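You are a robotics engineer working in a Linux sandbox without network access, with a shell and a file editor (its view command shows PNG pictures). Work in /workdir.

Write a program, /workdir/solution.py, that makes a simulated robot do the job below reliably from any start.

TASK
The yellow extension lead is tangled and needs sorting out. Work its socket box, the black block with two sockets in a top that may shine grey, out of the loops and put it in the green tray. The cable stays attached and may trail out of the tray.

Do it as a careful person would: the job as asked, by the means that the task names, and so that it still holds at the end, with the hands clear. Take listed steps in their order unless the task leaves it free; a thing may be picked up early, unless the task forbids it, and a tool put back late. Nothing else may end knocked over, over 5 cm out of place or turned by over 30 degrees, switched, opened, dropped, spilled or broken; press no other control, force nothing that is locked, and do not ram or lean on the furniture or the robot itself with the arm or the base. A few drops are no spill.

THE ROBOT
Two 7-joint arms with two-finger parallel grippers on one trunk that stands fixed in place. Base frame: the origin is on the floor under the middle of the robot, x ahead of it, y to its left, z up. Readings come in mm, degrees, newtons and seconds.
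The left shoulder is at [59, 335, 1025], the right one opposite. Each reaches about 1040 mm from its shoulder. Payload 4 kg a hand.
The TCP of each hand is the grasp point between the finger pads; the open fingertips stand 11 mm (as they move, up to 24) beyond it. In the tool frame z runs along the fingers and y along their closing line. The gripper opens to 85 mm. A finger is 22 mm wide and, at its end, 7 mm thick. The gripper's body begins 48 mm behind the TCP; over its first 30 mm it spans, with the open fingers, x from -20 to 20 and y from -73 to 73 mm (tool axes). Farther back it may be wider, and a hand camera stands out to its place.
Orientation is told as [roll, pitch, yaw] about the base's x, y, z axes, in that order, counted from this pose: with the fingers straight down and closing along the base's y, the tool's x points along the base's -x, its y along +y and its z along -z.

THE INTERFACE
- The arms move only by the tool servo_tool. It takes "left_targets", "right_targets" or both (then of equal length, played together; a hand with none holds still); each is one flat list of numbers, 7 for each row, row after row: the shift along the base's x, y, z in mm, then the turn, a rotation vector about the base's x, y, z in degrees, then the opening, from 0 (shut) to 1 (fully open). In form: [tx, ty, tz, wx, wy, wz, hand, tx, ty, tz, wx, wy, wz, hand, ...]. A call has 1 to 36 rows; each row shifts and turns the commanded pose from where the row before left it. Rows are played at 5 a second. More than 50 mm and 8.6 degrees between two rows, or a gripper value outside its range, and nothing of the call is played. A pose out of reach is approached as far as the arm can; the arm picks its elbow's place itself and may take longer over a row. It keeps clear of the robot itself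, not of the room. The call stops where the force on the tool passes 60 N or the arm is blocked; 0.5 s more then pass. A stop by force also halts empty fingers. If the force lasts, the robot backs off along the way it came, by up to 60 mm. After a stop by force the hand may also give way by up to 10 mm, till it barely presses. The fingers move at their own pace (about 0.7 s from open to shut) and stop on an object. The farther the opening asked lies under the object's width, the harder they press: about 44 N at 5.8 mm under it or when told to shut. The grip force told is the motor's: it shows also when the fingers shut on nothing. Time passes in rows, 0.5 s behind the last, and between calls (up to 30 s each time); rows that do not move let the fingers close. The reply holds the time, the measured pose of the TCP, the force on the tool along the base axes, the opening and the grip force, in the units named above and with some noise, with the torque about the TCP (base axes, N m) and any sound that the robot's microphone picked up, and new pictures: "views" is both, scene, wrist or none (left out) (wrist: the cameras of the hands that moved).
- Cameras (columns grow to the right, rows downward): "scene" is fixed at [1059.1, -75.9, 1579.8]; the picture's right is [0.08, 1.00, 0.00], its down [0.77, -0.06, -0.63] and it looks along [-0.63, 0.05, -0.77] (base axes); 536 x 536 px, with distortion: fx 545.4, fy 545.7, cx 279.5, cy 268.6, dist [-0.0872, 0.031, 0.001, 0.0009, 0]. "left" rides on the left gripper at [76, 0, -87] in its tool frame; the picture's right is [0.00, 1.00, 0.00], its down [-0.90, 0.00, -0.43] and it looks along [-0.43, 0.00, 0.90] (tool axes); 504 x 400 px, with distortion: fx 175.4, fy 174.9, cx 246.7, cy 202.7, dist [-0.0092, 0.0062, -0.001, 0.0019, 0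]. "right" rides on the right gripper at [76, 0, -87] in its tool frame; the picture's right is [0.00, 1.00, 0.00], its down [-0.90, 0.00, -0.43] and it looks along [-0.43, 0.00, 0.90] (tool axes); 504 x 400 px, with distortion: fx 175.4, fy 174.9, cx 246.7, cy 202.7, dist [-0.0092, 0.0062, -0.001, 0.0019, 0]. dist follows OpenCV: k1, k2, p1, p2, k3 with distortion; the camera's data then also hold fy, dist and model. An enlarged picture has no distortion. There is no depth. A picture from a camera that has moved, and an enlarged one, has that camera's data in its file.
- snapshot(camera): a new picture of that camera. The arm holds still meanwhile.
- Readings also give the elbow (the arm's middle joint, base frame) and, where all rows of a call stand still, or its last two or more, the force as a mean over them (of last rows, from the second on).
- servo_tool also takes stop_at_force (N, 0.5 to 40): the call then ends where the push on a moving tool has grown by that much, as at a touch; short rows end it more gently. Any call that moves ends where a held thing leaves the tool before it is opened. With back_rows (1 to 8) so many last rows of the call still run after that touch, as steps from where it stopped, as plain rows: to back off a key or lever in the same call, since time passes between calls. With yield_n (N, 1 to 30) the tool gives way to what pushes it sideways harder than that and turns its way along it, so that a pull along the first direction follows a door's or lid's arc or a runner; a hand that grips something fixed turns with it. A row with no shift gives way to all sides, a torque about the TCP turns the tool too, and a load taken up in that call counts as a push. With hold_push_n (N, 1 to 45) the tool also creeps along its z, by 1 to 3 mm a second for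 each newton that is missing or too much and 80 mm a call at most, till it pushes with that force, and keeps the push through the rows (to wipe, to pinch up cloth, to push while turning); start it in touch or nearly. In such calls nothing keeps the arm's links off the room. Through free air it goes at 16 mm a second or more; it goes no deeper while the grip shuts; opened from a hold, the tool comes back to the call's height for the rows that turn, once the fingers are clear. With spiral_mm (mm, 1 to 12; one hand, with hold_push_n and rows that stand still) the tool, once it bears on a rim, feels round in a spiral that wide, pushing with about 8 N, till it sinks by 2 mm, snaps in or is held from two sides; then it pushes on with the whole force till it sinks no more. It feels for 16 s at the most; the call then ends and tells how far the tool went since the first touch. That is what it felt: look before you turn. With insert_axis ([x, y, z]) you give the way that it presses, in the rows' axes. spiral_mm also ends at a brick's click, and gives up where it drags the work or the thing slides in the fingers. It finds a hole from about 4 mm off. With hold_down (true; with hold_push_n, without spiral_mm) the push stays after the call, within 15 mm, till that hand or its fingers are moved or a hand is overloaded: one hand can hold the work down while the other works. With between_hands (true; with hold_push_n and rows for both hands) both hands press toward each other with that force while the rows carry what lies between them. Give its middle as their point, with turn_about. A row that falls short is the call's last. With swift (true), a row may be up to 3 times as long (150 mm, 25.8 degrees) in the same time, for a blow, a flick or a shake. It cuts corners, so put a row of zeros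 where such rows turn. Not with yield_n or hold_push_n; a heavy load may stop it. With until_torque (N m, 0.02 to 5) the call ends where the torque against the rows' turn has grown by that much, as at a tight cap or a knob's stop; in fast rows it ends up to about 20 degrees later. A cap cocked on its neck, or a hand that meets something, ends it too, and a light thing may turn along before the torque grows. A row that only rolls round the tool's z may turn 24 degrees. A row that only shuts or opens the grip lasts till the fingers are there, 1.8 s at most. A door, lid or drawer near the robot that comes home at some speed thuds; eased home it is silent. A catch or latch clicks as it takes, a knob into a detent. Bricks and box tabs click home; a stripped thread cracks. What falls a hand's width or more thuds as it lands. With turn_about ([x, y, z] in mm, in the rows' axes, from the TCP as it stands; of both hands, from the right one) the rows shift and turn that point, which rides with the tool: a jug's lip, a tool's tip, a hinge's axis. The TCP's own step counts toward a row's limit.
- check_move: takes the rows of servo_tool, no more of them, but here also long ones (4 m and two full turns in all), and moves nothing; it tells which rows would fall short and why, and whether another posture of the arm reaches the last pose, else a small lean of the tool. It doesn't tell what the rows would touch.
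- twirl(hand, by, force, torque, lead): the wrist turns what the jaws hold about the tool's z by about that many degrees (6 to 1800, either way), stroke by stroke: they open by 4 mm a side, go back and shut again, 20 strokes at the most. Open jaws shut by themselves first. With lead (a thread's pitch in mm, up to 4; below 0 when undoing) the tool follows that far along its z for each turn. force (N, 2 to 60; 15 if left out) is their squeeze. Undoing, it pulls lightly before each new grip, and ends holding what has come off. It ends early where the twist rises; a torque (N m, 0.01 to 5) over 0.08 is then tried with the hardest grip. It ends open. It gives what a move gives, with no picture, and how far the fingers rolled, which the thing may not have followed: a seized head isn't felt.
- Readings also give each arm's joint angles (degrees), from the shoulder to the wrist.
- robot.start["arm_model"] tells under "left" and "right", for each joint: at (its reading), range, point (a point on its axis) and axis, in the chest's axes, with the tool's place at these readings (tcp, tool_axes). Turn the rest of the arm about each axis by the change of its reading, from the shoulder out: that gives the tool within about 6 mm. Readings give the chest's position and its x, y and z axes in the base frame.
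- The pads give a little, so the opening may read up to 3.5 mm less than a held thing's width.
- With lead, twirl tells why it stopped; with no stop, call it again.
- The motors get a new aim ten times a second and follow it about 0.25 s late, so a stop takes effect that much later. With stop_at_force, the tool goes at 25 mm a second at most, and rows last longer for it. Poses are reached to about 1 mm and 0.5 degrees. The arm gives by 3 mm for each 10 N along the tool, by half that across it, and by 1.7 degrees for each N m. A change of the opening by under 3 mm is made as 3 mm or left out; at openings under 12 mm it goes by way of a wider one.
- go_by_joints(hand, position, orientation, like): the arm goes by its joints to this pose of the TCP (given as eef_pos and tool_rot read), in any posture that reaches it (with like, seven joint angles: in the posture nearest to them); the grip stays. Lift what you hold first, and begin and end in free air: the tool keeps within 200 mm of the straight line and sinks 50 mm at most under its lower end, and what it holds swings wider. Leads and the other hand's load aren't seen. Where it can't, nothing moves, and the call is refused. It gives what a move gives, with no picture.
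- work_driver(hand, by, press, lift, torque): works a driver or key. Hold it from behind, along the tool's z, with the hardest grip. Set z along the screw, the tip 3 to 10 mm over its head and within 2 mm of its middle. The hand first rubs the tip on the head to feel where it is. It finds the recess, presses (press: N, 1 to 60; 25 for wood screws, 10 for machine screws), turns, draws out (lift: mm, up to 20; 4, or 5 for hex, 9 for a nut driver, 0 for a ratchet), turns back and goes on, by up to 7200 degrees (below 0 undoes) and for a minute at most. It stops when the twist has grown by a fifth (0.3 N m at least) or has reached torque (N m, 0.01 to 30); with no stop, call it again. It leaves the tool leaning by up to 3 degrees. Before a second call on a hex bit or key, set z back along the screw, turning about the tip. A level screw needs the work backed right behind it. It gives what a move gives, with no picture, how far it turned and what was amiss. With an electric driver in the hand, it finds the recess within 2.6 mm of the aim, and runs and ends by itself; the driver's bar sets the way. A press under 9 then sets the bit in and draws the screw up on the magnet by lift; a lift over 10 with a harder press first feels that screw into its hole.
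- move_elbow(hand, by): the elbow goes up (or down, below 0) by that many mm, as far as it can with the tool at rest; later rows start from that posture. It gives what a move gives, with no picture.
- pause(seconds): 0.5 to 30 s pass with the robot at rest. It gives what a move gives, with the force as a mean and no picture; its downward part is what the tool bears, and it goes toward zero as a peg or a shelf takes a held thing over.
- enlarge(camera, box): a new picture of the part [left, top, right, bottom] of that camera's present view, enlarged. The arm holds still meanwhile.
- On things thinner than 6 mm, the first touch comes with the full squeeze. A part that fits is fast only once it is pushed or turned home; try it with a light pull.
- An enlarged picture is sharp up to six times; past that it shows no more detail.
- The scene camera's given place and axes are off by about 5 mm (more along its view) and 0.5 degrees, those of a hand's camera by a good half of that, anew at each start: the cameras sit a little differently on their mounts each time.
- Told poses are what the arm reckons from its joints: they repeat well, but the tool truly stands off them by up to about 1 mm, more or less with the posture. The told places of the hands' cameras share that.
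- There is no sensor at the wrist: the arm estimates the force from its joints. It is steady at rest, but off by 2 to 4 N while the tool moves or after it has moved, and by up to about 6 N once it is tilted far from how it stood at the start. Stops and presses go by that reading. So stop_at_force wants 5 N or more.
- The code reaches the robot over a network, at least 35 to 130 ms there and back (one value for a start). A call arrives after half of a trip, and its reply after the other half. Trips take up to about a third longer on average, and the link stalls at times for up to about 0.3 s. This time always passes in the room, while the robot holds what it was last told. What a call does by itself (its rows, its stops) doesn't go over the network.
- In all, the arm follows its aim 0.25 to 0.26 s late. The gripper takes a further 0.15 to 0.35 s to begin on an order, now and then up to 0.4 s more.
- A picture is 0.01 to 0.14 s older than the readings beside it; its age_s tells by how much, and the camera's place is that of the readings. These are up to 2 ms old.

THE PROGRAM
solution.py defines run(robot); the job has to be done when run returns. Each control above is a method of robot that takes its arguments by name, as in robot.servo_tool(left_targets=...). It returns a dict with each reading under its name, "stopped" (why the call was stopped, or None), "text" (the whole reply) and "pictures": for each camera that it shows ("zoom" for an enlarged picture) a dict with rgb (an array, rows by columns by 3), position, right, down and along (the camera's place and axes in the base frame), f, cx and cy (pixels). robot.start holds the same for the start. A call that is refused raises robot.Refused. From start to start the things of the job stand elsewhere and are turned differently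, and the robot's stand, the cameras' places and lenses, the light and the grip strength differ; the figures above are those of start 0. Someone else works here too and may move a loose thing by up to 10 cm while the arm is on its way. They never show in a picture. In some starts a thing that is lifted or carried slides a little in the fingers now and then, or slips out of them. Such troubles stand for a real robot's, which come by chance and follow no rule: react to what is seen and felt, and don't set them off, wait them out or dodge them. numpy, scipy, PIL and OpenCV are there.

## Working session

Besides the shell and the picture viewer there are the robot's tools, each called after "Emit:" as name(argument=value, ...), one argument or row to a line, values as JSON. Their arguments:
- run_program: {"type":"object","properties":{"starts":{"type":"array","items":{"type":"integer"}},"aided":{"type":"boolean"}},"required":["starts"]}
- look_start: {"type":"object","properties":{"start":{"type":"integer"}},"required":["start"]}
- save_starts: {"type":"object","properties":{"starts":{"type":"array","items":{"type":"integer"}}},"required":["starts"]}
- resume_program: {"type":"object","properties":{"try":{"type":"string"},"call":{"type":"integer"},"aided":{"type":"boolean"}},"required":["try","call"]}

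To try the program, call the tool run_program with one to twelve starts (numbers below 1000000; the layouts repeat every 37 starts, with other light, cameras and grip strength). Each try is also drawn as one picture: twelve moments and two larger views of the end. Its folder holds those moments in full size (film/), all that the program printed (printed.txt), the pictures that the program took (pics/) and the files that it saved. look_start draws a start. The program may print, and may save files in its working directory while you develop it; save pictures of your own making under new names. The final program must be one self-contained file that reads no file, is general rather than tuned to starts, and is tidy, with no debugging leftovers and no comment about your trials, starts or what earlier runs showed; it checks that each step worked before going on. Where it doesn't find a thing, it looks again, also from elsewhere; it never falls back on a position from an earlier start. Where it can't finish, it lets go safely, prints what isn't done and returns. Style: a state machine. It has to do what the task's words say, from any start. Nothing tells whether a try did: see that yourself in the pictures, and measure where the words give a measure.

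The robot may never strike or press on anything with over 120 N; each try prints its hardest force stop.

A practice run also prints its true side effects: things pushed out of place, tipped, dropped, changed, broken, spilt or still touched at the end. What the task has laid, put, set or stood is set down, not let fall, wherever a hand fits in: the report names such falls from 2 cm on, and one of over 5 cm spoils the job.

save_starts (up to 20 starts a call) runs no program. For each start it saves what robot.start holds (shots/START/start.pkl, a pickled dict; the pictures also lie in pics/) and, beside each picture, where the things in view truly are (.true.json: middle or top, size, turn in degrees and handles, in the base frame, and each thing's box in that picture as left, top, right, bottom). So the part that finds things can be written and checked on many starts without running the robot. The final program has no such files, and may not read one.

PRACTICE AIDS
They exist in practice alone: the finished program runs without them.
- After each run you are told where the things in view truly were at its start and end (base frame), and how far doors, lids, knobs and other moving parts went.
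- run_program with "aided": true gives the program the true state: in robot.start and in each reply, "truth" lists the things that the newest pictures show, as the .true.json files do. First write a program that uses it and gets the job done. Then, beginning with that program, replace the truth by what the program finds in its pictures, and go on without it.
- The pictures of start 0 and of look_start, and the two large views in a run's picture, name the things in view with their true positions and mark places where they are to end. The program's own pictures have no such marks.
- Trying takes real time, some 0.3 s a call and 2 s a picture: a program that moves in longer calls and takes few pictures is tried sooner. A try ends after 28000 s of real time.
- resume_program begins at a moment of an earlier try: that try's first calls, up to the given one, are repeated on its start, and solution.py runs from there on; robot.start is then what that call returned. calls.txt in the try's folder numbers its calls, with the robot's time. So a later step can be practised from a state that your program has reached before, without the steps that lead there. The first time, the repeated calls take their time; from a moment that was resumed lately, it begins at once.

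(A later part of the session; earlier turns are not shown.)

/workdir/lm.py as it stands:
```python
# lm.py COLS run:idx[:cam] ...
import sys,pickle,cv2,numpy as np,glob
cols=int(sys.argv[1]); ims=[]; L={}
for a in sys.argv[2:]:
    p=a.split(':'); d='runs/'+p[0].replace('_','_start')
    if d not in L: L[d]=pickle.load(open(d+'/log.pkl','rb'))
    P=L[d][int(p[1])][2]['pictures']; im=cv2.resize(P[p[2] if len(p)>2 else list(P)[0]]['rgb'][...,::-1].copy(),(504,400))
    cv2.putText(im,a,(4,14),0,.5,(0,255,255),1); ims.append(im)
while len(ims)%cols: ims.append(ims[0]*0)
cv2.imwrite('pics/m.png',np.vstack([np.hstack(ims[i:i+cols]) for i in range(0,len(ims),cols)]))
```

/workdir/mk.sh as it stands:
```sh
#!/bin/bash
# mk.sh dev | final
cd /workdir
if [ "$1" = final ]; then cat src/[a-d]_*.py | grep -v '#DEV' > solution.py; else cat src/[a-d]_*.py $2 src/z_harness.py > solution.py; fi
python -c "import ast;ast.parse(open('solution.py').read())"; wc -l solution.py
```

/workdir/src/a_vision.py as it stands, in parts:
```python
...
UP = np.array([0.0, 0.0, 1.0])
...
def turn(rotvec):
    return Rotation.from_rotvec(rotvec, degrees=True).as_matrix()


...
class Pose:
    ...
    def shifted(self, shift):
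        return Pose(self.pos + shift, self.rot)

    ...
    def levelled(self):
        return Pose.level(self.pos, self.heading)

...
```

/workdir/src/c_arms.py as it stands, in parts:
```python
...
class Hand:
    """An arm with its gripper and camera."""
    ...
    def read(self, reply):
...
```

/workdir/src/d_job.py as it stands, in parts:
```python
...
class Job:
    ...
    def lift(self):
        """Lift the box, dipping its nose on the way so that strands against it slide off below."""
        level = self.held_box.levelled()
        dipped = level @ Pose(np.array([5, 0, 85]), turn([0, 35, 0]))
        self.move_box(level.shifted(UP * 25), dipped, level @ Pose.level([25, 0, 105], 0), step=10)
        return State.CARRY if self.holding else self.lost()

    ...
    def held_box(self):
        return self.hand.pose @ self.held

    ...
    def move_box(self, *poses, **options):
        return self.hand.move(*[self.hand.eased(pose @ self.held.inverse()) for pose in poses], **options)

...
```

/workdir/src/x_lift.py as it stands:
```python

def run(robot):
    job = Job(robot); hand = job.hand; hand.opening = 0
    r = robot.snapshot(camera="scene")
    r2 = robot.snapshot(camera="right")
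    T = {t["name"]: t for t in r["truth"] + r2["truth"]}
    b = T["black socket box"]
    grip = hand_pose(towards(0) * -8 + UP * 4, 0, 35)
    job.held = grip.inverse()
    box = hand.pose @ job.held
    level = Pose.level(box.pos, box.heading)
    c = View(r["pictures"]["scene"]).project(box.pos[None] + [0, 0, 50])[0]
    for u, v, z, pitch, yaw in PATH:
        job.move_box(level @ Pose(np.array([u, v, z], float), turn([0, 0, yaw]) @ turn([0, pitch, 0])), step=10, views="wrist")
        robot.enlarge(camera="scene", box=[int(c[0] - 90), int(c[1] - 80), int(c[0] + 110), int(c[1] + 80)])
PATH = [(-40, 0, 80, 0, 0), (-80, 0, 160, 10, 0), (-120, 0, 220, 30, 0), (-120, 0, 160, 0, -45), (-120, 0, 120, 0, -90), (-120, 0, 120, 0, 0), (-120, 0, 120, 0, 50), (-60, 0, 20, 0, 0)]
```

Emit:
run_program(
  starts=[4,16,19,18,3,49,41,53],
  aided=true,
)

```text
start 4: the program ran to its end; ended at 96 s after 30 calls; force stops 0; side effects: none; picture: runs/028_start4/film.png
truly, at the start (base frame, mm): black socket box middle [733.0, -224.0, 754.0], turned -157.0 degrees; pale green tray middle [426.0, 379.0, 742.0], turned 125.0 degrees; long orange lead middle [772.0, -283.0, 730.0]; cream plug of the power strip middle [736.0, 465.0, 743.0], turned -139.0 degrees
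truly, at the end (base frame, mm): black socket box middle [419.0, 403.0, 756.0], turned -75.0 degrees; pale green tray middle [429.0, 376.0, 742.0], turned 125.0 degrees
SURVEY MEASURE_TRAY INSPECT UNLOOP INSPECT GRASP LIFT CARRY AIM SET_DOWN INSPECT The socket box is out of the loops and lies in the tray. | tilt 170 | short: 0

start 16: the program ran to its end; ended at 90 s after 29 calls; force stops 0; side effects: none; picture: runs/028_start16/film.png
truly, at the start (base frame, mm): black socket box middle [733.0, -224.0, 754.0], turned -157.0 degrees; pale green tray middle [525.0, 136.0, 742.0], turned 137.0 degrees; tool drawer middle [453.0, 294.0, 606.0], slid to 0.0 (shut 0.0, open 260.0); long orange lead middle [772.0, -283.0, 730.0]
truly, at the end (base frame, mm): black socket box middle [506.0, 161.0, 755.0], turned -67.0 degrees; pale green tray middle [528.0, 133.0, 742.0], turned 137.0 degrees
truly, parts that move: tool drawer slides from 0 (shut) to 260 (open) mm: 0 at the start, 0 to 0 on the way, 0 at the end
SURVEY MEASURE_TRAY INSPECT UNLOOP INSPECT GRASP LIFT CARRY AIM SET_DOWN INSPECT The socket box is out of the loops and lies in the tray. | tilt 171 | short: 0

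start 19: the program ran to its end; ended at 93 s after 29 calls; force stops 0; side effects: none; picture: runs/028_start19/film.png
truly, at the start (base frame, mm): black socket box middle [683.0, -274.0, 754.0], turned -157.0 degrees; pale green tray middle [329.0, 19.0, 742.0], turned -96.0 degrees; long orange lead middle [722.0, -333.0, 730.0]
truly, at the end (base frame, mm): black socket box middle [335.0, 44.0, 753.0], turned -86.0 degrees; pale green tray middle [332.0, 16.0, 742.0], turned -95.0 degrees
truly, parts that move: tool drawer slides from 0 (shut) to 260 (open) mm: 0 at the start, 0 to 0 on the way, 0 at the end
SURVEY MEASURE_TRAY INSPECT UNLOOP INSPECT GRASP LIFT CARRY AIM SET_DOWN INSPECT The socket box is out of the loops and lies in the tray. | tilt 172 | short: 0

start 18: the program ran to its end; ended at 90 s after 29 calls; force stops 0; side effects: none; picture: runs/028_start18/film.png
truly, at the start (base frame, mm): black socket box middle [683.0, -224.0, 754.0], turned -157.0 degrees; pale green tray middle [440.0, 184.0, 742.0], turned -96.0 degrees; long orange lead middle [722.0, -283.0, 730.0]; cream plug of the power strip middle [686.0, 465.0, 743.0], turned -139.0 degrees
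truly, at the end (base frame, mm): black socket box middle [442.0, 213.0, 755.0], turned -81.0 degrees; pale green tray middle [443.0, 181.0, 742.0], turned -95.0 degrees
truly, parts that move: tool drawer slides from 0 (shut) to 260 (open) mm: 0 at the start, 0 to 0 on the way, 0 at the end
SURVEY MEASURE_TRAY INSPECT UNLOOP INSPECT GRASP LIFT CARRY AIM SET_DOWN INSPECT The socket box is out of the loops and lies in the tray. | tilt 171 | short: 0

start 3: the program ran to its end; ended at 167 s after 60 calls; force stops 0; side effects: none; picture: runs/028_start3/film.png
truly, at the start (base frame, mm): black socket box middle [733.0, -224.0, 754.0], turned -157.0 degrees; pale green tray middle [474.0, 431.0, 742.0], turned -73.0 degrees; cream plug of the power strip middle [736.0, 465.0, 743.0], turned -139.0 degrees; long orange lead middle [772.0, -283.0, 730.0]
truly, at the end (base frame, mm): black socket box middle [475.0, 452.0, 757.0], turned -79.0 degrees; pale green tray middle [475.0, 430.0, 742.0], turned -73.0 degrees
truly, parts that move: tool drawer slides from 0 (shut) to 260 (open) mm: 0 at the start, 0 to 0 on the way, 0 at the end
SURVEY MEASURE_TRAY INSPECT UNLOOP INSPECT GRASP LIFT The socket box slipped out of the fingers. INSPECT GRASP LIFT CARRY AIM SET_DOWN INSPECT GRASP LIFT The socket box slipped out of the fingers. INSPECT GRASP LIFT CARRY AIM SET_DOWN INSPECT The socket box is out of the loops and lies in the tray. | tilt 169 | short: 0

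start 49: the program ran to its end; ended at 97 s after 29 calls; force stops 0; side effects: none; picture: runs/028_start49/film.png
truly, at the start (base frame, mm): black socket box middle [733.0, -224.0, 754.0], turned -157.0 degrees; pale green tray middle [436.0, 145.0, 742.0], turned 11.0 degrees; tool drawer middle [453.0, 294.0, 606.0], slid to 0.0 (shut 0.0, open 260.0); cream plug of the power strip middle [736.0, 465.0, 743.0], turned -139.0 degrees
truly, at the end (base frame, mm): black socket box middle [420.0, 141.0, 756.0], turned -32.0 degrees; pale green tray middle [438.0, 145.0, 742.0], turned 11.0 degrees
truly, parts that move: tool drawer slides from 0 (shut) to 260 (open) mm: 0 at the start, 0 to 0 on the way, 0 at the end
SURVEY MEASURE_TRAY INSPECT UNLOOP INSPECT GRASP LIFT CARRY AIM SET_DOWN INSPECT The socket box is out of the loops and lies in the tray. | tilt 170 | short: 0

start 41: the program ran to its end; ended at 99 s after 30 calls; force stops 0; side effects: none; picture: runs/028_start41/film.png
truly, at the start (base frame, mm): black socket box middle [733.0, -224.0, 754.0], turned -157.0 degrees; pale green tray middle [426.0, 379.0, 742.0], turned 125.0 degrees
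truly, at the end (base frame, mm): black socket box middle [418.0, 401.0, 756.0], turned -74.0 degrees; pale green tray middle [429.0, 376.0, 742.0], turned 125.0 degrees
truly, parts that move: tool drawer slides from 0 (shut) to 260 (open) mm: 0 at the start, 0 to 0 on the way, 0 at the end
SURVEY MEASURE_TRAY INSPECT UNLOOP INSPECT GRASP LIFT CARRY AIM SET_DOWN INSPECT The socket box is out of the loops and lies in the tray. | tilt 170 | short: 0

start 53: the program ran to its end; ended at 110 s after 38 calls; force stops 0; side effects: none; picture: runs/028_start53/film.png
truly, at the start (base frame, mm): black socket box middle [733.0, -224.0, 754.0], turned -157.0 degrees; pale green tray middle [525.0, 136.0, 742.0], turned 137.0 degrees
truly, at the end (base frame, mm): black socket box middle [506.0, 162.0, 754.0], turned -66.0 degrees; pale green tray middle [527.0, 134.0, 742.0], turned 137.0 degrees
truly, parts that move: tool drawer slides from 0 (shut) to 260 (open) mm: 0 at the start, 0 to 0 on the way, 0 at the end
SURVEY MEASURE_TRAY INSPECT UNLOOP INSPECT GRASP LIFT The socket box slipped out of the fingers. INSPECT GRASP LIFT CARRY AIM SET_DOWN INSPECT The socket box is out of the loops and lies in the tray. | tilt 172 | short: 0
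```

```bash
cd /workdir && cat > ends.py <<'EOF'
import sys,glob,os
from PIL import Image, ImageDraw
ds=sorted(sum([glob.glob('runs/%s_start*'%n) for n in sys.argv[1:]],[]),key=lambda d:(d[:8],int(d.split('start')[1])))
W=4 if len(ds)>4 else len(ds)
m=Image.new('RGB',(500*W,800*((len(ds)+W-1)//W)))
for i,d in enumerate(ds):
    f=sorted(glob.glob(d+'/film/*'))[-1]
    im=Image.open(f).crop((120,80,520,400)).resize((500,400),Image.LANCZOS)
    ImageDraw.Draw(im).text((4,4),d[5:],fill=(255,255,0))
    m.paste(im,(500*(i%W),800*(i//W)))
    p=sorted(glob.glob(d+'/pics/*.png'))[-2]
    m.paste(Image.open(p).resize((500,400)),(500*(i%W),800*(i//W)+400))
m.save('pics/m2.png')
EOF
python ends.py 028; grep -h -B3 -A2 "left the tool" runs/028_start*/full.txt | cut -c1-150
```

```text
   #18 t=56.4 r [719, -227, 759] [0, 41, -156] [-1, 2, 1] 85.1 [-13, 57, -24, 100, -4, -11, 35] 
   #19 t=58.3 r [719, -228, 759] [0, 41, -156] [-2, 0, 2] 66.2 [-13, 57, -24, 100, -4, -11, 35] 
LIFT
   #20 t=61.9 r [742, -217, 864] [0, 34, -155] [-1, -1, -1] 49.2 [1, 44, -5, 87, -25, 19, 42] stopped in row 15 (right hand): the held thing left the 
        T  box [752.0, -212.0, 763.0] 19 172
The socket box slipped out of the fingers.
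--
   #40 t=118.0 l [614, 214, 747] [3, 37, -96] [-2, -2, 0] 85.1 [39, 64, 17, 73, 23, 59, -126] 
   #41 t=120.1 l [614, 214, 747] [3, 37, -97] [-2, -2, 1] 67.3 [39, 63, 17, 73, 23, 59, -126] 
LIFT
   #42 t=122.4 l [615, 218, 799] [0, 20, -98] [-2, 0, -1] 0.0 [26, 52, 8, 76, 15, 57, -111] stopped in row 7 (left hand): the held thing left the tool
        T  box [615.0, 216.0, 740.0] 80 180
The socket box slipped out of the fingers.
--
   #18 t=54.5 r [721, -226, 759] [-1, 40, -155] [3, -1, 0] 85.2 [-12, 56, -20, 98, 23, -8, 7] 
   #19 t=56.6 r [721, -226, 760] [-2, 40, -155] [3, 0, -1] 66.0 [-12, 56, -21, 98, 23, -7, 7] 
LIFT
   #20 t=59.4 r [729, -223, 847] [0, 2, -154] [-1, -1, -1] 9.5 [3, 62, -19, 44, 17, 75, 10] stopped in row 10 (right hand): the held thing left the to
        T  box [684.0, -233.0, 750.0] 27 162
The socket box slipped out of the fingers.
```

View /workdir/pics/m2.png

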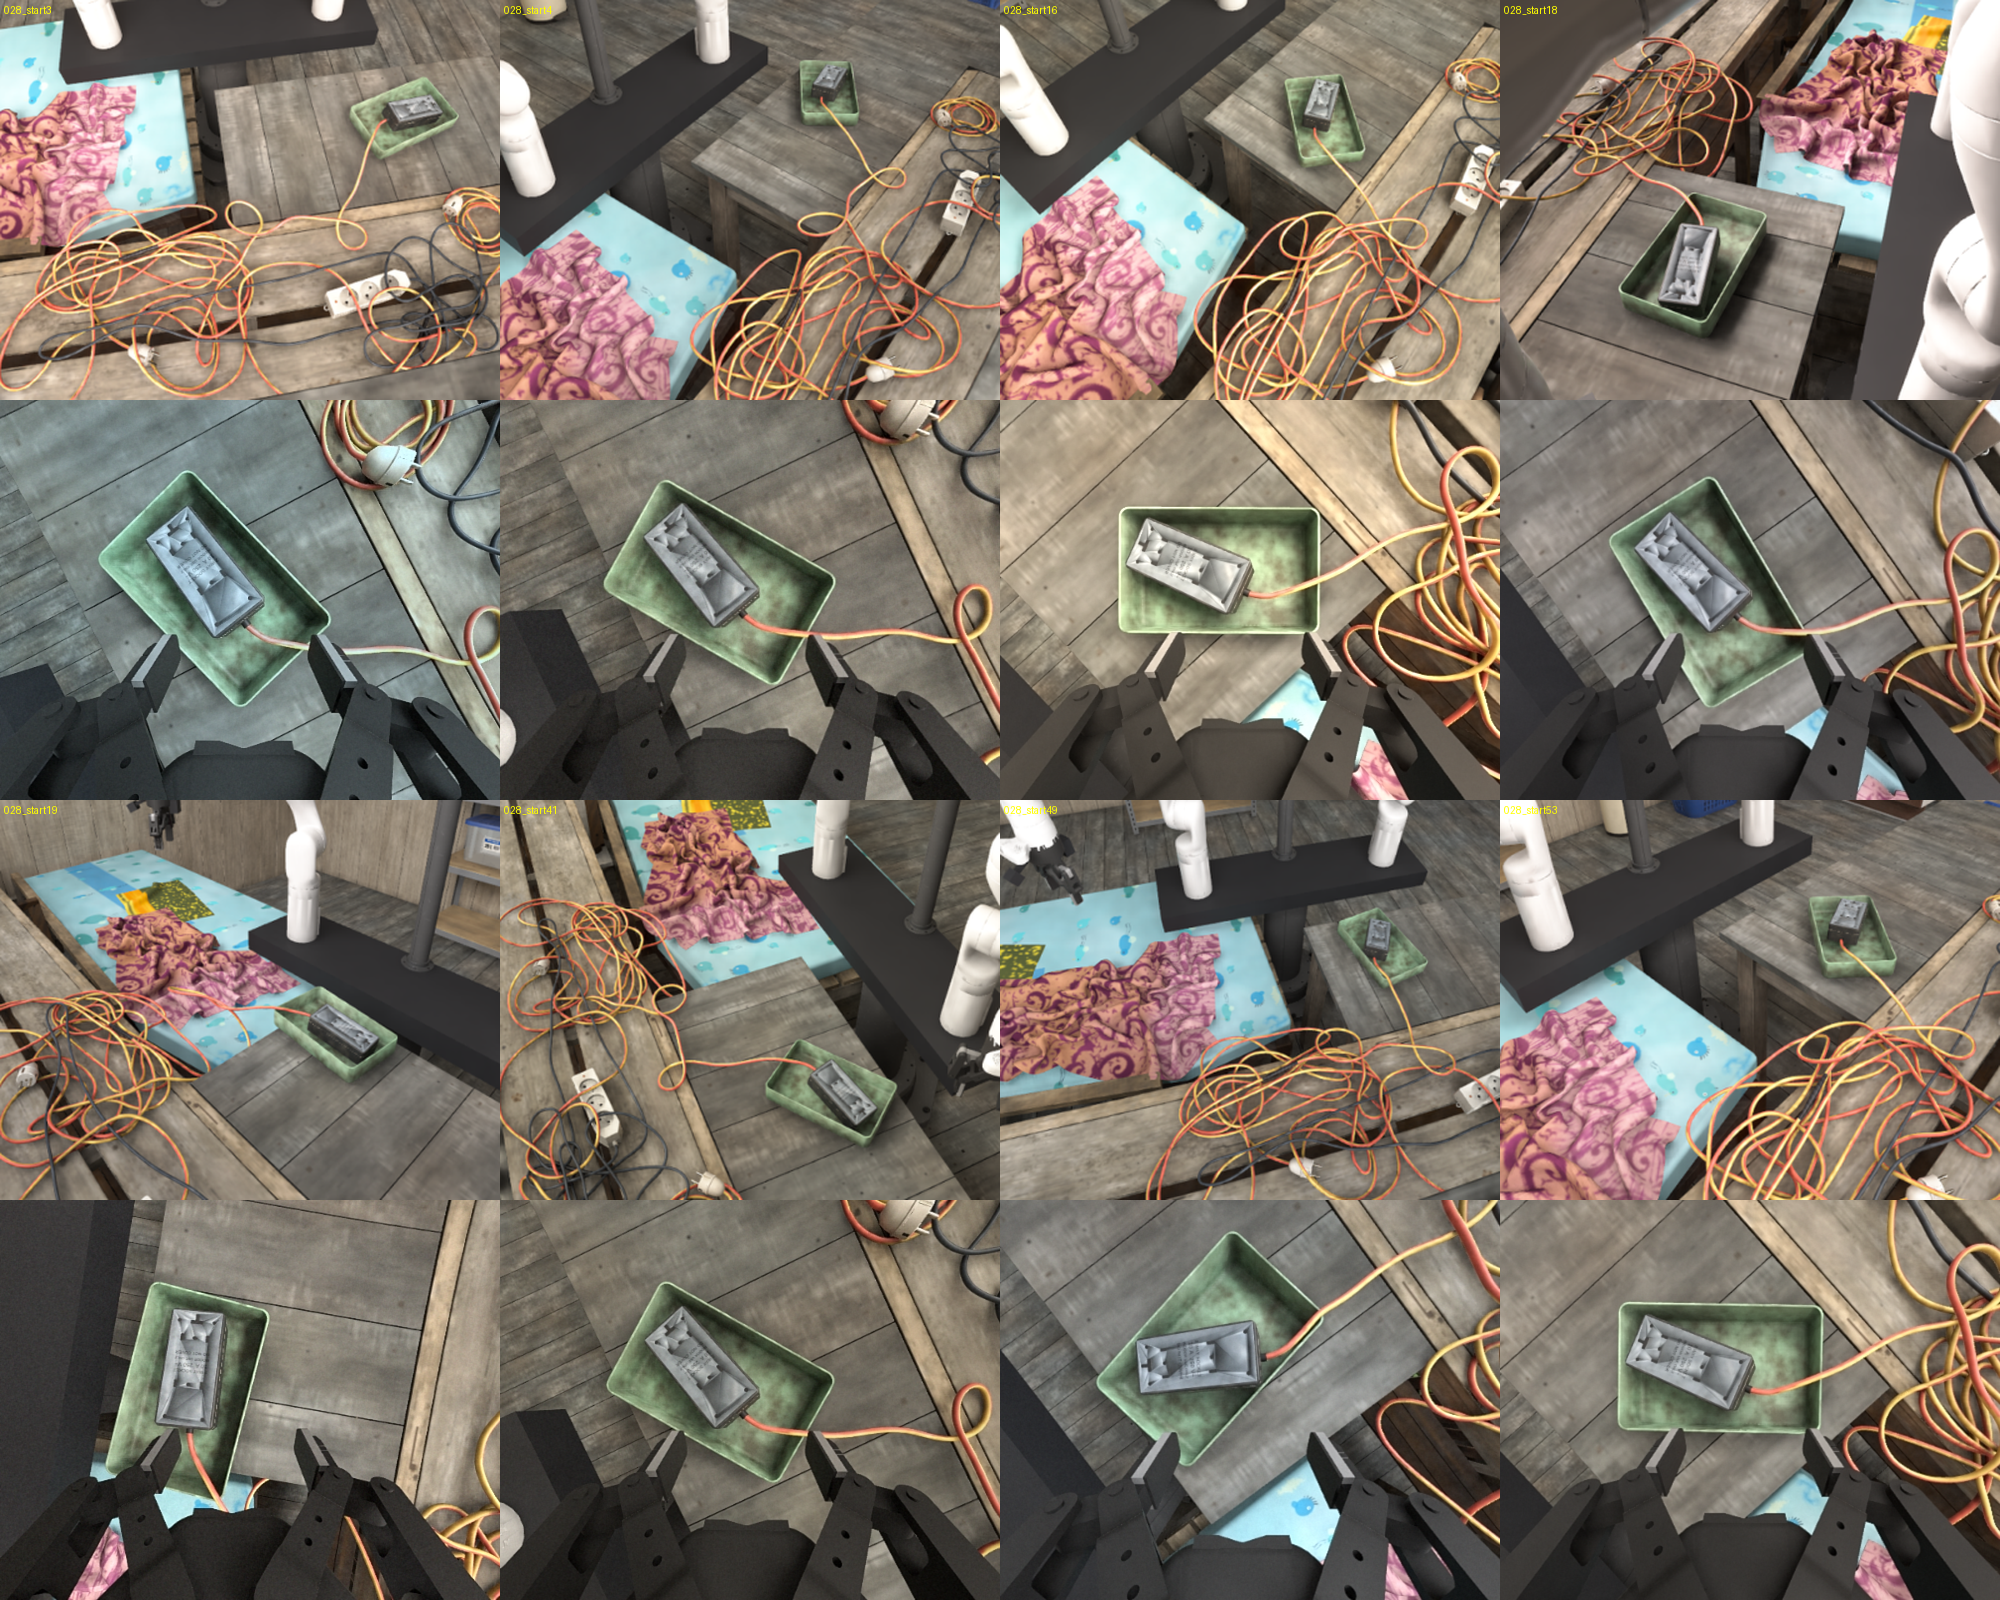

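```bash
cd /workdir && python - <<'EOF'
p='src/d_job.py'; s=open(p).read()
s=s.replace("""        \"\"\"Lift the box, dipping its nose on the way so that strands against it slide off below.\"\"\"
        level = self.held_box.levelled()
        dipped = level @ Pose(np.array([5, 0, 85]), turn([0, 35, 0]))
        self.move_box(level.shifted(UP * 25), dipped, level @ Pose.level([25, 0, 105], 0), step=10)
""","""        \"\"\"Lift the box. Over the tangle its nose dips, so that strands against it slide off below.\"\"\"
        level = self.held_box.levelled()
        path = [Pose.level([0, 0, 80], 0)]
        if np.linalg.norm(level.pos - self.tangle) < 150:
            dipped = Pose(np.array([55, 0, 85]), turn([0, 35, 0]))
            path = [Pose.level([20, 0, 25], 0), dipped, Pose.level([55, 0, 105], 0)]
        self.move_box(*[level @ pose for pose in path], step=10)
""")
open(p,'w').write(s)
EOF
cat > src/x_drop.py <<'EOF'

import random as _random
_play = Hand.play
_D = {"state": None, "done": False}
def _wrap_state(name):
    f = getattr(Job, name)
    def g(self):
        _D["state"] = name
        try: return f(self)
        finally: _D["state"] = None
    setattr(Job, name, g)
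_wrap_state("lift"); _wrap_state("carry")
_R = _random.SystemRandom()
_WHEN = _R.choice(WHEN) if "WHEN" in globals() else "lift"
def play(self, rows, **o):
    if _D["state"] == _WHEN and not _D["done"]:
        _D["done"] = True
        k = _R.randint(1, len(rows) - 4)
        print("DROP", _WHEN, k, len(rows))
        rows = [list(r) for r in rows[:k + 4]]
        for r in rows[k:]: r[6] = 0.9
        _play(self, rows, views="wrist")
        self.gap = 0
        return
    _play(self, rows, **o)
Hand.play = play
EOF
./mk.sh dev src/x_drop.py
```

```text
968 solution.py
```

Emit:
run_program(
  starts=[38,39,42,43,44,45,46,47],
  aided=true,
)

```text
start 38: the program ran to its end; ended at 206 s after 81 calls; force stops 0; side effects: black socket box was let fall 3 cm into its place; picture: runs/029_start38/film.png
truly, at the start (base frame, mm): black socket box middle [683.0, -224.0, 754.0], turned -157.0 degrees; pale green tray middle [421.0, 313.0, 742.0], turned 142.0 degrees; long orange lead middle [722.0, -283.0, 730.0]; cream plug of the power strip middle [686.0, 465.0, 743.0], turned -139.0 degrees
truly, at the end (base frame, mm): black socket box middle [588.0, -219.0, 658.0], turned -145.0 degrees; pale green tray middle [421.0, 313.0, 742.0], turned 142.0 degrees; long orange lead middle [718.0, -267.0, 714.0]
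truly, parts that move: tool drawer slides from 0 (shut) to 260 (open) mm: 0 at the start, 0 to 0 on the way, 0 at the end
SURVEY MEASURE_TRAY INSPECT UNLOOP INSPECT GRASP LIFT DROP lift 9 17 The socket box slipped out of the fingers. INSPECT INSPECT GRASP INSPECT SURVEY SURVEY MEASURE_TRAY INSPECT INSPECT INSPECT SURVEY MEASURE_TRAY INSPECT SURVEY SURVEY MEASURE_TRAY INSPECT INSPECT SURVEY This step has been tried too often. Not done: the socket box has not been seen to lie in the green tray. | tilt 85 | short: 5

start 39: the program ran to its end; ended at 109 s after 38 calls; force stops 0; side effects: none; picture: runs/029_start39/film.png
truly, at the start (base frame, mm): black socket box middle [733.0, -224.0, 754.0], turned -157.0 degrees; pale green tray middle [561.0, 144.0, 742.0], turned -102.0 degrees; long orange lead middle [772.0, -283.0, 730.0]; tool drawer middle [453.0, 294.0, 606.0], slid to 0.0 (shut 0.0, open 260.0); white plug of the long lead middle [930.0, -246.0, 745.0], turned -28.0 degrees; cream plug of the power strip middle [736.0, 465.0, 743.0], turned -139.0 degrees
truly, at the end (base frame, mm): black socket box middle [566.0, 172.0, 754.0], turned -87.0 degrees; pale green tray middle [564.0, 140.0, 742.0], turned -101.0 degrees
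truly, parts that move: tool drawer slides from 0 (shut) to 260 (open) mm: 0 at the start, 0 to 0 on the way, 0 at the end
SURVEY MEASURE_TRAY INSPECT UNLOOP INSPECT GRASP LIFT DROP lift 6 16 The socket box slipped out of the fingers. INSPECT GRASP LIFT CARRY AIM SET_DOWN INSPECT The socket box is out of the loops and lies in the tray. | tilt 172 | short: 0

start 42: the program ran to its end; ended at 110 s after 38 calls; force stops 0; side effects: none; picture: runs/029_start42/film.png
truly, at the start (base frame, mm): black socket box middle [733.0, -224.0, 754.0], turned -157.0 degrees; pale green tray middle [472.0, 213.0, 742.0], turned -152.0 degrees; purple batik cloth middle [327.0, -719.0, 570.0], its own corners [[94.0, -287.0, 551.0], [100.0, -1119.0, 553.0], [439.0, -1146.0, 551.0], [521.0, -362.0, 551.0]], 45% lying open; tool drawer middle [453.0, 294.0, 606.0], slid to 0.0 (shut 0.0, open 260.0)
truly, at the end (base frame, mm): black socket box middle [492.0, 228.0, 758.0], turned -134.0 degrees; pale green tray middle [472.0, 208.0, 742.0], turned -151.0 degrees
truly, parts that move: tool drawer slides from 0 (shut) to 260 (open) mm: 0 at the start, 0 to 0 on the way, 0 at the end
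SURVEY MEASURE_TRAY INSPECT UNLOOP INSPECT GRASP LIFT DROP lift 4 16 The socket box slipped out of the fingers. INSPECT GRASP LIFT CARRY AIM SET_DOWN INSPECT The socket box is out of the loops and lies in the tray. | tilt 163 | short: 0

start 43: the program ran to its end; ended at 131 s after 47 calls; force stops 0; side effects: none; picture: runs/029_start43/film.png
truly, at the start (base frame, mm): black socket box middle [733.0, -224.0, 754.0], turned -157.0 degrees; pale green tray middle [454.0, 207.0, 742.0], turned 99.0 degrees
truly, at the end (base frame, mm): black socket box middle [453.0, 233.0, 755.0], turned -69.0 degrees; pale green tray middle [456.0, 206.0, 742.0], turned 99.0 degrees
SURVEY MEASURE_TRAY INSPECT UNLOOP INSPECT GRASP LIFT DROP lift 5 16 The socket box slipped out of the fingers. INSPECT GRASP LIFT The socket box slipped out of the fingers. INSPECT GRASP LIFT CARRY AIM SET_DOWN INSPECT The socket box is out of the loops and lies in the tray. | tilt 171 | short: 0

start 44: the program ran to its end; ended at 110 s after 38 calls; force stops 0; side effects: none; picture: runs/029_start44/film.png
truly, at the start (base frame, mm): black socket box middle [683.0, -224.0, 754.0], turned -157.0 degrees; pale green tray middle [322.0, 295.0, 742.0], turned -86.0 degrees; cream plug of the power strip middle [686.0, 465.0, 743.0], turned -139.0 degrees; tool drawer middle [403.0, 294.0, 606.0], slid to 0.0 (shut 0.0, open 260.0); white power strip middle [840.0, 217.0, 740.0], turned -82.0 degrees; grey and orange lead of the power strip middle [845.0, 282.0, 735.0]
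truly, at the end (base frame, mm): black socket box middle [322.0, 321.0, 754.0], turned -72.0 degrees; pale green tray middle [326.0, 293.0, 742.0], turned -85.0 degrees
truly, parts that move: tool drawer slides from 0 (shut) to 260 (open) mm: 0 at the start, 0 to 0 on the way, 0 at the end
SURVEY MEASURE_TRAY INSPECT UNLOOP INSPECT GRASP LIFT DROP lift 13 17 The socket box slipped out of the fingers. INSPECT GRASP LIFT CARRY AIM SET_DOWN INSPECT The socket box is out of the loops and lies in the tray. | tilt 172 | short: 0

start 45: the program ran to its end; ended at 114 s after 38 calls; force stops 0; side effects: none; picture: runs/029_start45/film.png
truly, at the start (base frame, mm): black socket box middle [733.0, -324.0, 754.0], turned -157.0 degrees; pale green tray middle [479.0, 309.0, 742.0], turned 75.0 degrees; long orange lead middle [772.0, -383.0, 730.0]
truly, at the end (base frame, mm): black socket box middle [487.0, 334.0, 756.0], turned -89.0 degrees; pale green tray middle [481.0, 307.0, 742.0], turned 76.0 degrees
truly, parts that move: tool drawer slides from 0 (shut) to 260 (open) mm: 0 at the start, 0 to 0 on the way, 0 at the end
SURVEY MEASURE_TRAY INSPECT UNLOOP INSPECT GRASP LIFT DROP lift 4 16 The socket box slipped out of the fingers. INSPECT GRASP LIFT CARRY AIM SET_DOWN INSPECT The socket box is out of the loops and lies in the tray. | tilt 170 | short: 0

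start 46: the program ran to its end; ended at 305 s after 139 calls; force stops 1, the hardest at 81 N; side effects: socket box on the floor; socket box was dropped, not set down; black socket box was let fall 61 cm into its place; picture: runs/029_start46/film.png
truly, at the start (base frame, mm): black socket box middle [683.0, -224.0, 754.0], turned -157.0 degrees; pale green tray middle [526.0, 243.0, 742.0], turned -90.0 degrees; long orange lead middle [722.0, -283.0, 730.0]; white power strip middle [841.0, 217.0, 740.0], turned -82.0 degrees
truly, at the end (base frame, mm): pale green tray middle [526.0, 243.0, 742.0], turned -90.0 degrees
truly, parts that move: tool drawer slides from 0 (shut) to 260 (open) mm: 0 at the start, 0 to 0 on the way, 0 at the end
SURVEY MEASURE_TRAY INSPECT UNLOOP INSPECT GRASP LIFT DROP lift 10 17 The socket box slipped out of the fingers. INSPECT INSPECT GRASP INSPECT GRASP INSPECT SURVEY MEASURE_TRAY INSPECT INSPECT INSPECT INSPECT SURVEY MEASURE_TRAY INSPECT INSPECT INSPECT INSPECT SURVEY MEASURE_TRAY INSPECT INSPECT INSPECT INSPECT SURVEY MEASURE_TRAY INSPECT INSPECT INSPECT INSPECT SURVEY MEASURE_TRAY INSPECT INSPECT INSPECT SURVEY This step has been tried too often. Not done: the socket box has not been seen to lie in the green tray. | tilt 90 | short: 61

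start 47: the program ran to its end; ended at 104 s after 38 calls; force stops 0; side effects: none; picture: runs/029_start47/film.png
truly, at the start (base frame, mm): black socket box middle [733.0, -224.0, 754.0], turned -157.0 degrees; pale green tray middle [490.0, 167.0, 742.0], turned 148.0 degrees; long orange lead middle [772.0, -283.0, 730.0]
truly, at the end (base frame, mm): black socket box middle [469.0, 180.0, 757.0], turned -57.0 degrees; pale green tray middle [491.0, 166.0, 742.0], turned 148.0 degrees
truly, parts that move: tool drawer slides from 0 (shut) to 260 (open) mm: 0 at the start, 0 to 0 on the way, 0 at the end
SURVEY MEASURE_TRAY INSPECT UNLOOP INSPECT GRASP LIFT DROP lift 3 16 The socket box slipped out of the fingers. INSPECT GRASP LIFT CARRY AIM SET_DOWN INSPECT The socket box is out of the loops and lies in the tray. | tilt 169 | short: 0
```

```bash
cd /workdir && for s in 38 39 42 43 44 45 46 47; do echo == $s; grep -A2 -E "^DROP|left the tool" runs/029_start$s/full.txt | cut -c1-110; done; grep -A36 ^DROP runs/029_start38/full.txt | cut -c1-130;  grep -A50 ^DROP runs/029_start46/full.txt | cut -c1-130; grep -n -B6 -A3 -E "passed|blocked|60 N" runs/029_start46/full.txt | cut -c1-200 | head -40
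```

```text
== 38
DROP lift 9 17
   #20 t=62.0 r [724, -204, 855] [0, 7, -156] [2, 0, -1] 76.4 [9, 55, -3, 54, 1, 64, 13] 
        T  box [617.0, -212.0, 743.0] 36 139
== 39
DROP lift 6 16
   #20 t=58.9 r [766, -206, 832] [1, 13, -154] [0, -1, -2] 76.3 [5, 58, -10, 54, 7, 56, 13] 
        T  box [720.0, -229.0, 755.0] 23 173
== 42
DROP lift 4 16
   #20 t=59.8 r [753, -210, 815] [1, 20, -155] [0, 0, -1] 76.5 [-14, 62, -48, 69, 51, 48, -14] 
        T  box [724.0, -223.0, 754.0] 25 176
== 43
DROP lift 5 16
   #20 t=60.7 r [758, -210, 824] [1, 17, -155] [-1, 1, 0] 76.7 [1, 56, -16, 63, 12, 46, 10] 
        T  box [721.0, -226.0, 755.0] 25 175
--
   #29 t=78.3 r [751, -211, 817] [1, 21, -156] [0, -1, -1] 4.3 [-2, 54, -19, 71, 16, 37, 6] stopped in row 8 (
        T  box [725.0, -224.0, 754.0] 24 176
The socket box slipped out of the fingers.
== 44
DROP lift 13 17
   #20 t=59.0 r [718, -203, 866] [0, 35, -155] [1, -1, -3] 77.1 [3, 42, -5, 93, -32, 14, 49] 
        T  box [694.0, -191.0, 765.0] 21 166
== 45
DROP lift 4 16
   #20 t=61.7 r [758, -312, 815] [1, 20, -154] [-1, 0, 0] 76.5 [-8, 54, -12, 69, 3, 40, 26] 
        T  box [724.0, -323.0, 754.0] 25 176
== 46
DROP lift 10 17
   #20 t=62.7 r [721, -205, 857] [0, 14, -155] [-1, 1, 0] 76.4 [9, 49, 0, 68, -4, 50, 18] 
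        T  box [625.0, -220.0, 749.0] 30 144
--
   #39 t=103.8 r [610, -219, 746] [44, 57, -124] [0, 2, -1] 42.5 [34, 74, 22, 132, -8, -86, -3] stopped in row
        T  box [605.0, -228.0, 724.0] 51 71
   #40 t=105.2 r [610, -220, 747] [44, 57, -124] [1, 1, -1] 85.0 [34, 74, 23, 132, -8, -86, -4] 
== 47
DROP lift 3 16
   #20 t=56.7 r [754, -211, 812] [1, 24, -155] [1, -2, 0] 77.3 [-1, 53, -16, 74, 11, 30, 10] 
        T  box [718.0, -226.0, 754.0] 25 175
DROP lift 9 17
   #20 t=62.0 r [724, -204, 855] [0, 7, -156] [2, 0, -1] 76.4 [9, 55, -3, 54, 1, 64, 13] 
        T  box [617.0, -212.0, 743.0] 36 139
The socket box slipped out of the fingers.
   #21 t=63.4 r [724, -204, 855] [0, 7, -156] [3, 0, -1] 85.0 [9, 55, -3, 54, 1, 64, 13] 
   #22 t=65.5 r [720, -205, 964] [0, 7, -156] [2, 0, -1] 85.0 [9, 50, -3, 44, 1, 79, 13] 
INSPECT
   #23 t=68.0 r [574, -191, 879] [0, 25, -169] [4, 0, 0] 85.0 [18, 28, 3, 111, 1, 16, -6] 
   #24 t=69.4 r [673, -275, 869] [0, 25, -169] [2, 0, -1] 85.0 [0, 37, -6, 95, 1, 23, 7] 
   #25 t=71.3 r [710, -159, 869] [0, 25, -169] [2, 0, -1] 85.0 [17, 43, 2, 83, 1, 29, -5] 
box [ 616. -207.  732.] 36 26 0.52 0.3
INSPECT
   #26 t=74.2 r [461, -202, 852] [0, 25, -167] [1, 0, -1] 85.0 [25, 22, 7, 133, 3, 0, -9] 
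   #27 t=75.5 r [562, -282, 842] [0, 24, -168] [1, 1, 0] 85.0 [-5, 30, -10, 118, 9, 8, 1] 
   #28 t=77.5 r [595, -167, 842] [0, 25, -167] [1, 0, 0] 85.0 [19, 34, 2, 109, 6, 12, -10] 
box [ 617. -212.  743.] 35 37 0.79 0.48
strands 0 0
GRASP
   #29 t=81.7 r [608, -213, 802] [44, 55, -118] [2, 0, -2] 85.0 [30, 64, 23, 136, 2, -83, 4] 
recheck [2.3 1.7 1.3] 0.55
   #30 t=84.7 r [611, -213, 745] [44, 56, -119] [2, 0, 0] 85.0 [29, 74, 20, 131, -2, -88, 3] 
        T  box [607.0, -213.0, 727.0] 58 93
   #31 t=87.6 r [608, -213, 743] [44, 56, -119] [-4, 3, -2] 41.0 [29, 74, 20, 132, -2, -89, 3] 
        T  box [600.0, -229.0, 711.0] 60 68
   #32 t=89.5 r [608, -213, 743] [44, 56, -119] [4, 0, -3] 84.6 [29, 74, 20, 132, -2, -89, 3] 
        T  box [588.0, -219.0, 658.0] 34 85
   #33 t=91.5 r [575, -221, 830] [44, 56, -118] [3, -1, -3] 84.6 [29, 61, 23, 144, 3, -89, 4] 
        T  box [588.0, -219.0, 658.0] 35 85
INSPECT
   #34 t=94.6 r [463, -206, 863] [0, 25, -167] [4, 0, -2] 84.6 [27, 20, 10, 132, -15, 4, 9] 
   #35 t=95.8 r [562, -285, 852] [0, 25, -167] [1, 1, -1] 84.6 [-1, 29, -5, 117, -11, 10, 21] 
   #36 t=97.0 r [597, -170, 854] [1, 25, -168] [0, 1, -1] 84.6 [26, 33, 11, 108, -12, 15, 5] 
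box [558. -77. 772.] 2 6 0.31 0.05
box [509. -52. 740.] 7 7 0.28 -0.0
box [549.  -4. 733.] 89 2 0.2 0.01
box [570. -29. 740.] 163 9 0.12 -0.03
box [ 856. -261.  740.] 10 15 0.44 -0.23
DROP lift 10 17
   #20 t=62.7 r [721, -205, 857] [0, 14, -155] [-1, 1, 0] 76.4 [9, 49, 0, 68, -4, 50, 18] 
        T  box [625.0, -220.0, 749.0] 30 144
The socket box slipped out of the fingers.
   #21 t=64.8 r [721, -205, 858] [0, 14, -155] [0, 1, 0] 85.0 [9, 49, 0, 68, -4, 50, 18] 
   #22 t=66.9 r [711, -209, 967] [0, 14, -155] [0, 1, -1] 85.0 [9, 42, 0, 60, -4, 64, 17] 
INSPECT
   #23 t=68.4 r [572, -193, 880] [0, 25, -169] [0, 1, 0] 85.0 [20, 27, 6, 112, -4, 16, -1] 
   #24 t=69.6 r [671, -275, 869] [0, 25, -169] [0, 1, -1] 85.0 [2, 37, -2, 95, -5, 23, 12] 
   #25 t=71.1 r [707, -160, 869] [0, 25, -169] [0, 2, -1] 85.0 [19, 42, 6, 84, -5, 29, 0] 
box [ 624. -218.  750.] 29 31 0.76 0.5
INSPECT
   #26 t=73.4 r [469, -211, 871] [0, 25, -168] [0, 2, 0] 85.0 [25, 19, 8, 131, -4, 5, -2] 
   #27 t=74.8 r [568, -292, 860] [0, 25, -168] [0, 0, -1] 85.0 [-4, 28, -8, 116, -1, 11, 11] 
   #28 t=76.3 r [605, -175, 860] [0, 25, -168] [0, 1, 0] 85.0 [20, 33, 5, 106, -2, 16, -3] 
box [ 625. -219.  749.] 29 32 0.81 0.63
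strands 0 0
GRASP
   #29 t=79.7 r [616, -222, 809] [36, 56, -129] [0, 0, -3] 85.0 [28, 59, 20, 135, 1, -75, 3] 
recheck [ 0.1 -0.4 -0. ] 0.62
   #30 t=82.8 r [618, -222, 749] [35, 56, -129] [0, 1, -2] 85.0 [25, 69, 18, 131, 2, -81, 2] 
        T  box [622.0, -220.0, 747.0] 31 139
   #31 t=84.3 r [617, -222, 750] [35, 56, -129] [-1, 1, -2] 69.8 [25, 68, 18, 131, 2, -81, 2] 
        T  box [622.0, -221.0, 747.0] 30 141
   #32 t=85.7 r [617, -222, 750] [35, 56, -129] [0, 1, -2] 85.0 [25, 68, 18, 131, 2, -81, 2] 
        T  box [622.0, -220.0, 747.0] 31 140
   #33 t=87.6 r [583, -229, 838] [35, 56, -129] [0, 2, -2] 85.0 [26, 54, 20, 142, 6, -78, 4] 
INSPECT
   #34 t=90.4 r [471, -210, 869] [0, 25, -168] [0, 1, -1] 85.0 [24, 19, 8, 131, -2, 5, -4] 
   #35 t=92.3 r [568, -290, 858] [0, 25, -168] [1, 0, -1] 85.0 [-5, 29, -9, 116, 0, 10, 10] 
   #36 t=94.3 r [607, -179, 859] [0, 25, -168] [0, 0, 0] 85.0 [19, 33, 4, 106, -1, 16, -4] 
box [ 622. -219.  746.] 30 37 0.77 0.6
strands 0 0
GRASP
   #37 t=98.6 r [614, -221, 806] [45, 57, -123] [-1, 2, -2] 85.0 [34, 64, 25, 136, -5, -81, -2] 
recheck [-0.1  0.9  1.5] 0.58
   #38 t=101.7 r [612, -220, 747] [44, 57, -123] [-4, 3, 0] 85.0 [33, 74, 22, 132, -8, -86, -2] 
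        T  box [606.0, -219.0, 730.0] 53 92
   #39 t=103.8 r [610, -219, 746] [44, 57, -124] [0, 2, -1] 42.5 [34, 74, 22, 132, -8, -86, -3] stopped in row 2 (right hand): the
        T  box [605.0, -228.0, 724.0] 51 71
   #40 t=105.2 r [610, -220, 747] [44, 57, -124] [1, 1, -1] 85.0 [34, 74, 23, 132, -8, -86, -4] 
        T  box [593.0, -217.0, 661.0] 52 82
   #41 t=107.2 r [573, -225, 832] [44, 57, -124] [-1, 1, -2] 85.0 [35, 61, 25, 144, -4, -86, -2] 
   !! heard: thud
        T  box [523.0, -288.0, 33.0] 141 90
INSPECT
   #42 t=110.1 r [468, -210, 868] [0, 25, -168] [1, 2, -1] 85.0 [27, 19, 11, 131, -15, 5, 9] 
   #43 t=111.3 r [566, -292, 855] [0, 25, -168] [0, 2, -2] 85.0 [-2, 29, -5, 117, -12, 11, 21] 
   #44 t=112.5 r [603, -177, 857] [0, 25, -169] [0, 0, -1] 85.0 [25, 33, 11, 107, -12, 16, 5] 
box [ 394. -256.  737.] 6 5 0.27 0.17
box [564. -65. 759.] 0 5 0.31 0.04
313-   !! right hand out of reach, approached as far as the arm can: row 1 (row 1: joint 4 at its end (1 is at the shoulder); short by 40.0 mm and 3.0 degrees)
314-   #133 t=294.4 r [91, -7, 862] [0, 25, -75] [0, 1, 0] 85.0 [-70, -19, -125, 145, -83, 33, 122] 
315-   !! right hand out of reach, approached as far as the arm can: row 1 (row 1: joint 4 at its end (1 is at the shoulder); short by 41.0 mm and 3.0 degrees)
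316-INSPECT
317-   #134 t=295.8 r [92, -8, 863] [0, 25, -75] [-1, 1, 0] 85.0 [-60, -24, -111, 145, -83, 41, 122] 
318-   !! right hand out of reach, approached as far as the arm can: row 1 (row 1: joint 4 at its end (1 is at the shoulder); short by 29.0 mm and 7.0 degrees)
319:   #135 t=298.9 l [227, -40, 882] [-1, 21, 112] [-2, -1, -1] 85.0 [35, 21, -38, 128, 45, 20, -42] stopped in row 12 (left hand): the force on the tool passed its limit at 81 N (the readings are fr
320-   !! left hand out of reach, approached as far as the arm can: row 11 (row 11: the arm would meet the other arm; short by 17.0 mm and 2.0 degrees)
321-   #136 t=300.4 l [182, -98, 876] [0, 22, 108] [14, 2, -3] 85.0 [48, 25, -35, 123, 50, 22, -50] 
322-   !! left hand out of reach, approached as far as the arm can: row 3 (row 3: the arm would meet the other arm; short by 40.0 mm and 3.0 degrees)
```

```bash
cd /workdir && sed -i 's/^PATH = .*/PATH = [(0, 0, 35, 0, 0), (15, 0, 57, 0, 0), (30, 0, 80, 0, 0), (30, 0, 100, 0, 0), (30, 0, 120, 0, 0), (30, 0, 140, 0, 0), (30, 0, 160, 0, 0), (30, 0, 180, 0, 0)]/' src/x_lift.py; ./mk.sh dev src/x_lift.py; cat > fz.sh <<'EOF'
#!/bin/bash
a=(); for r in "$@"; do for j in 0 1 2 3 4 5 6 7; do a+=($r:$((4+2*j))); done; done
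python lm.py 4 ${a[@]}
EOF
chmod +x fz.sh
```

```text
958 solution.py
```

Emit:
resume_program(
  try="022_start4",
  call=19,
  aided=true,
)

```text
start 4: the program ran to its end; ended at 68 s after 18 calls; force stops 0; side effects: socket box is still touched; picture: runs/030_start4/film.png
truly, at the start (base frame, mm): black socket box middle [733.0, -224.0, 754.0], turned -157.0 degrees; pale green tray middle [426.0, 379.0, 742.0], turned 125.0 degrees; long orange lead middle [772.0, -283.0, 730.0]; cream plug of the power strip middle [736.0, 465.0, 743.0], turned -139.0 degrees
truly, at the end (base frame, mm): black socket box middle [752.0, -215.0, 935.0], turned -155.0 degrees; pale green tray middle [426.0, 379.0, 742.0], turned 125.0 degrees; long orange lead middle [790.0, -272.0, 741.0]; white plug of the long lead middle [936.0, -251.0, 744.0], turned -28.0 degrees; round paint brush middle [1103.0, -228.0, 689.0], turned -90.0 degrees; roll of black tape middle [1105.0, -86.0, 705.0], turned -90.0 degrees
 | tilt 178 | short: 0
```

```bash
cd /workdir && sed -i 's/^PATH = .*/PATH = [(10, 0, 20, 12, 0), (20, 0, 35, 15, 0), (30, 0, 50, 15, 0), (35, 0, 65, 15, 0), (40, 0, 80, 15, 0), (40, 0, 95, 15, 0), (40, 0, 110, 15, 0), (40, 0, 125, 15, 0)]/' src/x_lift.py; ./mk.sh dev src/x_lift.py
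```

```text
958 solution.py
```

Emit:
resume_program(
  try="022_start4",
  call=19,
  aided=true,
)

```text
start 4: the program ran to its end; ended at 67 s after 18 calls; force stops 0; side effects: socket box is still touched; picture: runs/031_start4/film.png
truly, at the start (base frame, mm): black socket box middle [733.0, -224.0, 754.0], turned -157.0 degrees; pale green tray middle [426.0, 379.0, 742.0], turned 125.0 degrees; long orange lead middle [772.0, -283.0, 730.0]; cream plug of the power strip middle [736.0, 465.0, 743.0], turned -139.0 degrees
truly, at the end (base frame, mm): black socket box middle [761.0, -211.0, 879.0], turned -155.0 degrees; pale green tray middle [426.0, 379.0, 742.0], turned 125.0 degrees; long orange lead middle [792.0, -270.0, 740.0]; white plug of the long lead middle [936.0, -251.0, 744.0], turned -28.0 degrees; round paint brush middle [1103.0, -228.0, 689.0], turned -90.0 degrees; piece of coconut husk middle [1105.0, -381.0, 704.0], turned -90.0 degrees
 | tilt 163 | short: 0
```

```bash
cd /workdir && ./fz.sh 030_4 031_4
```

```text
(no output)
```

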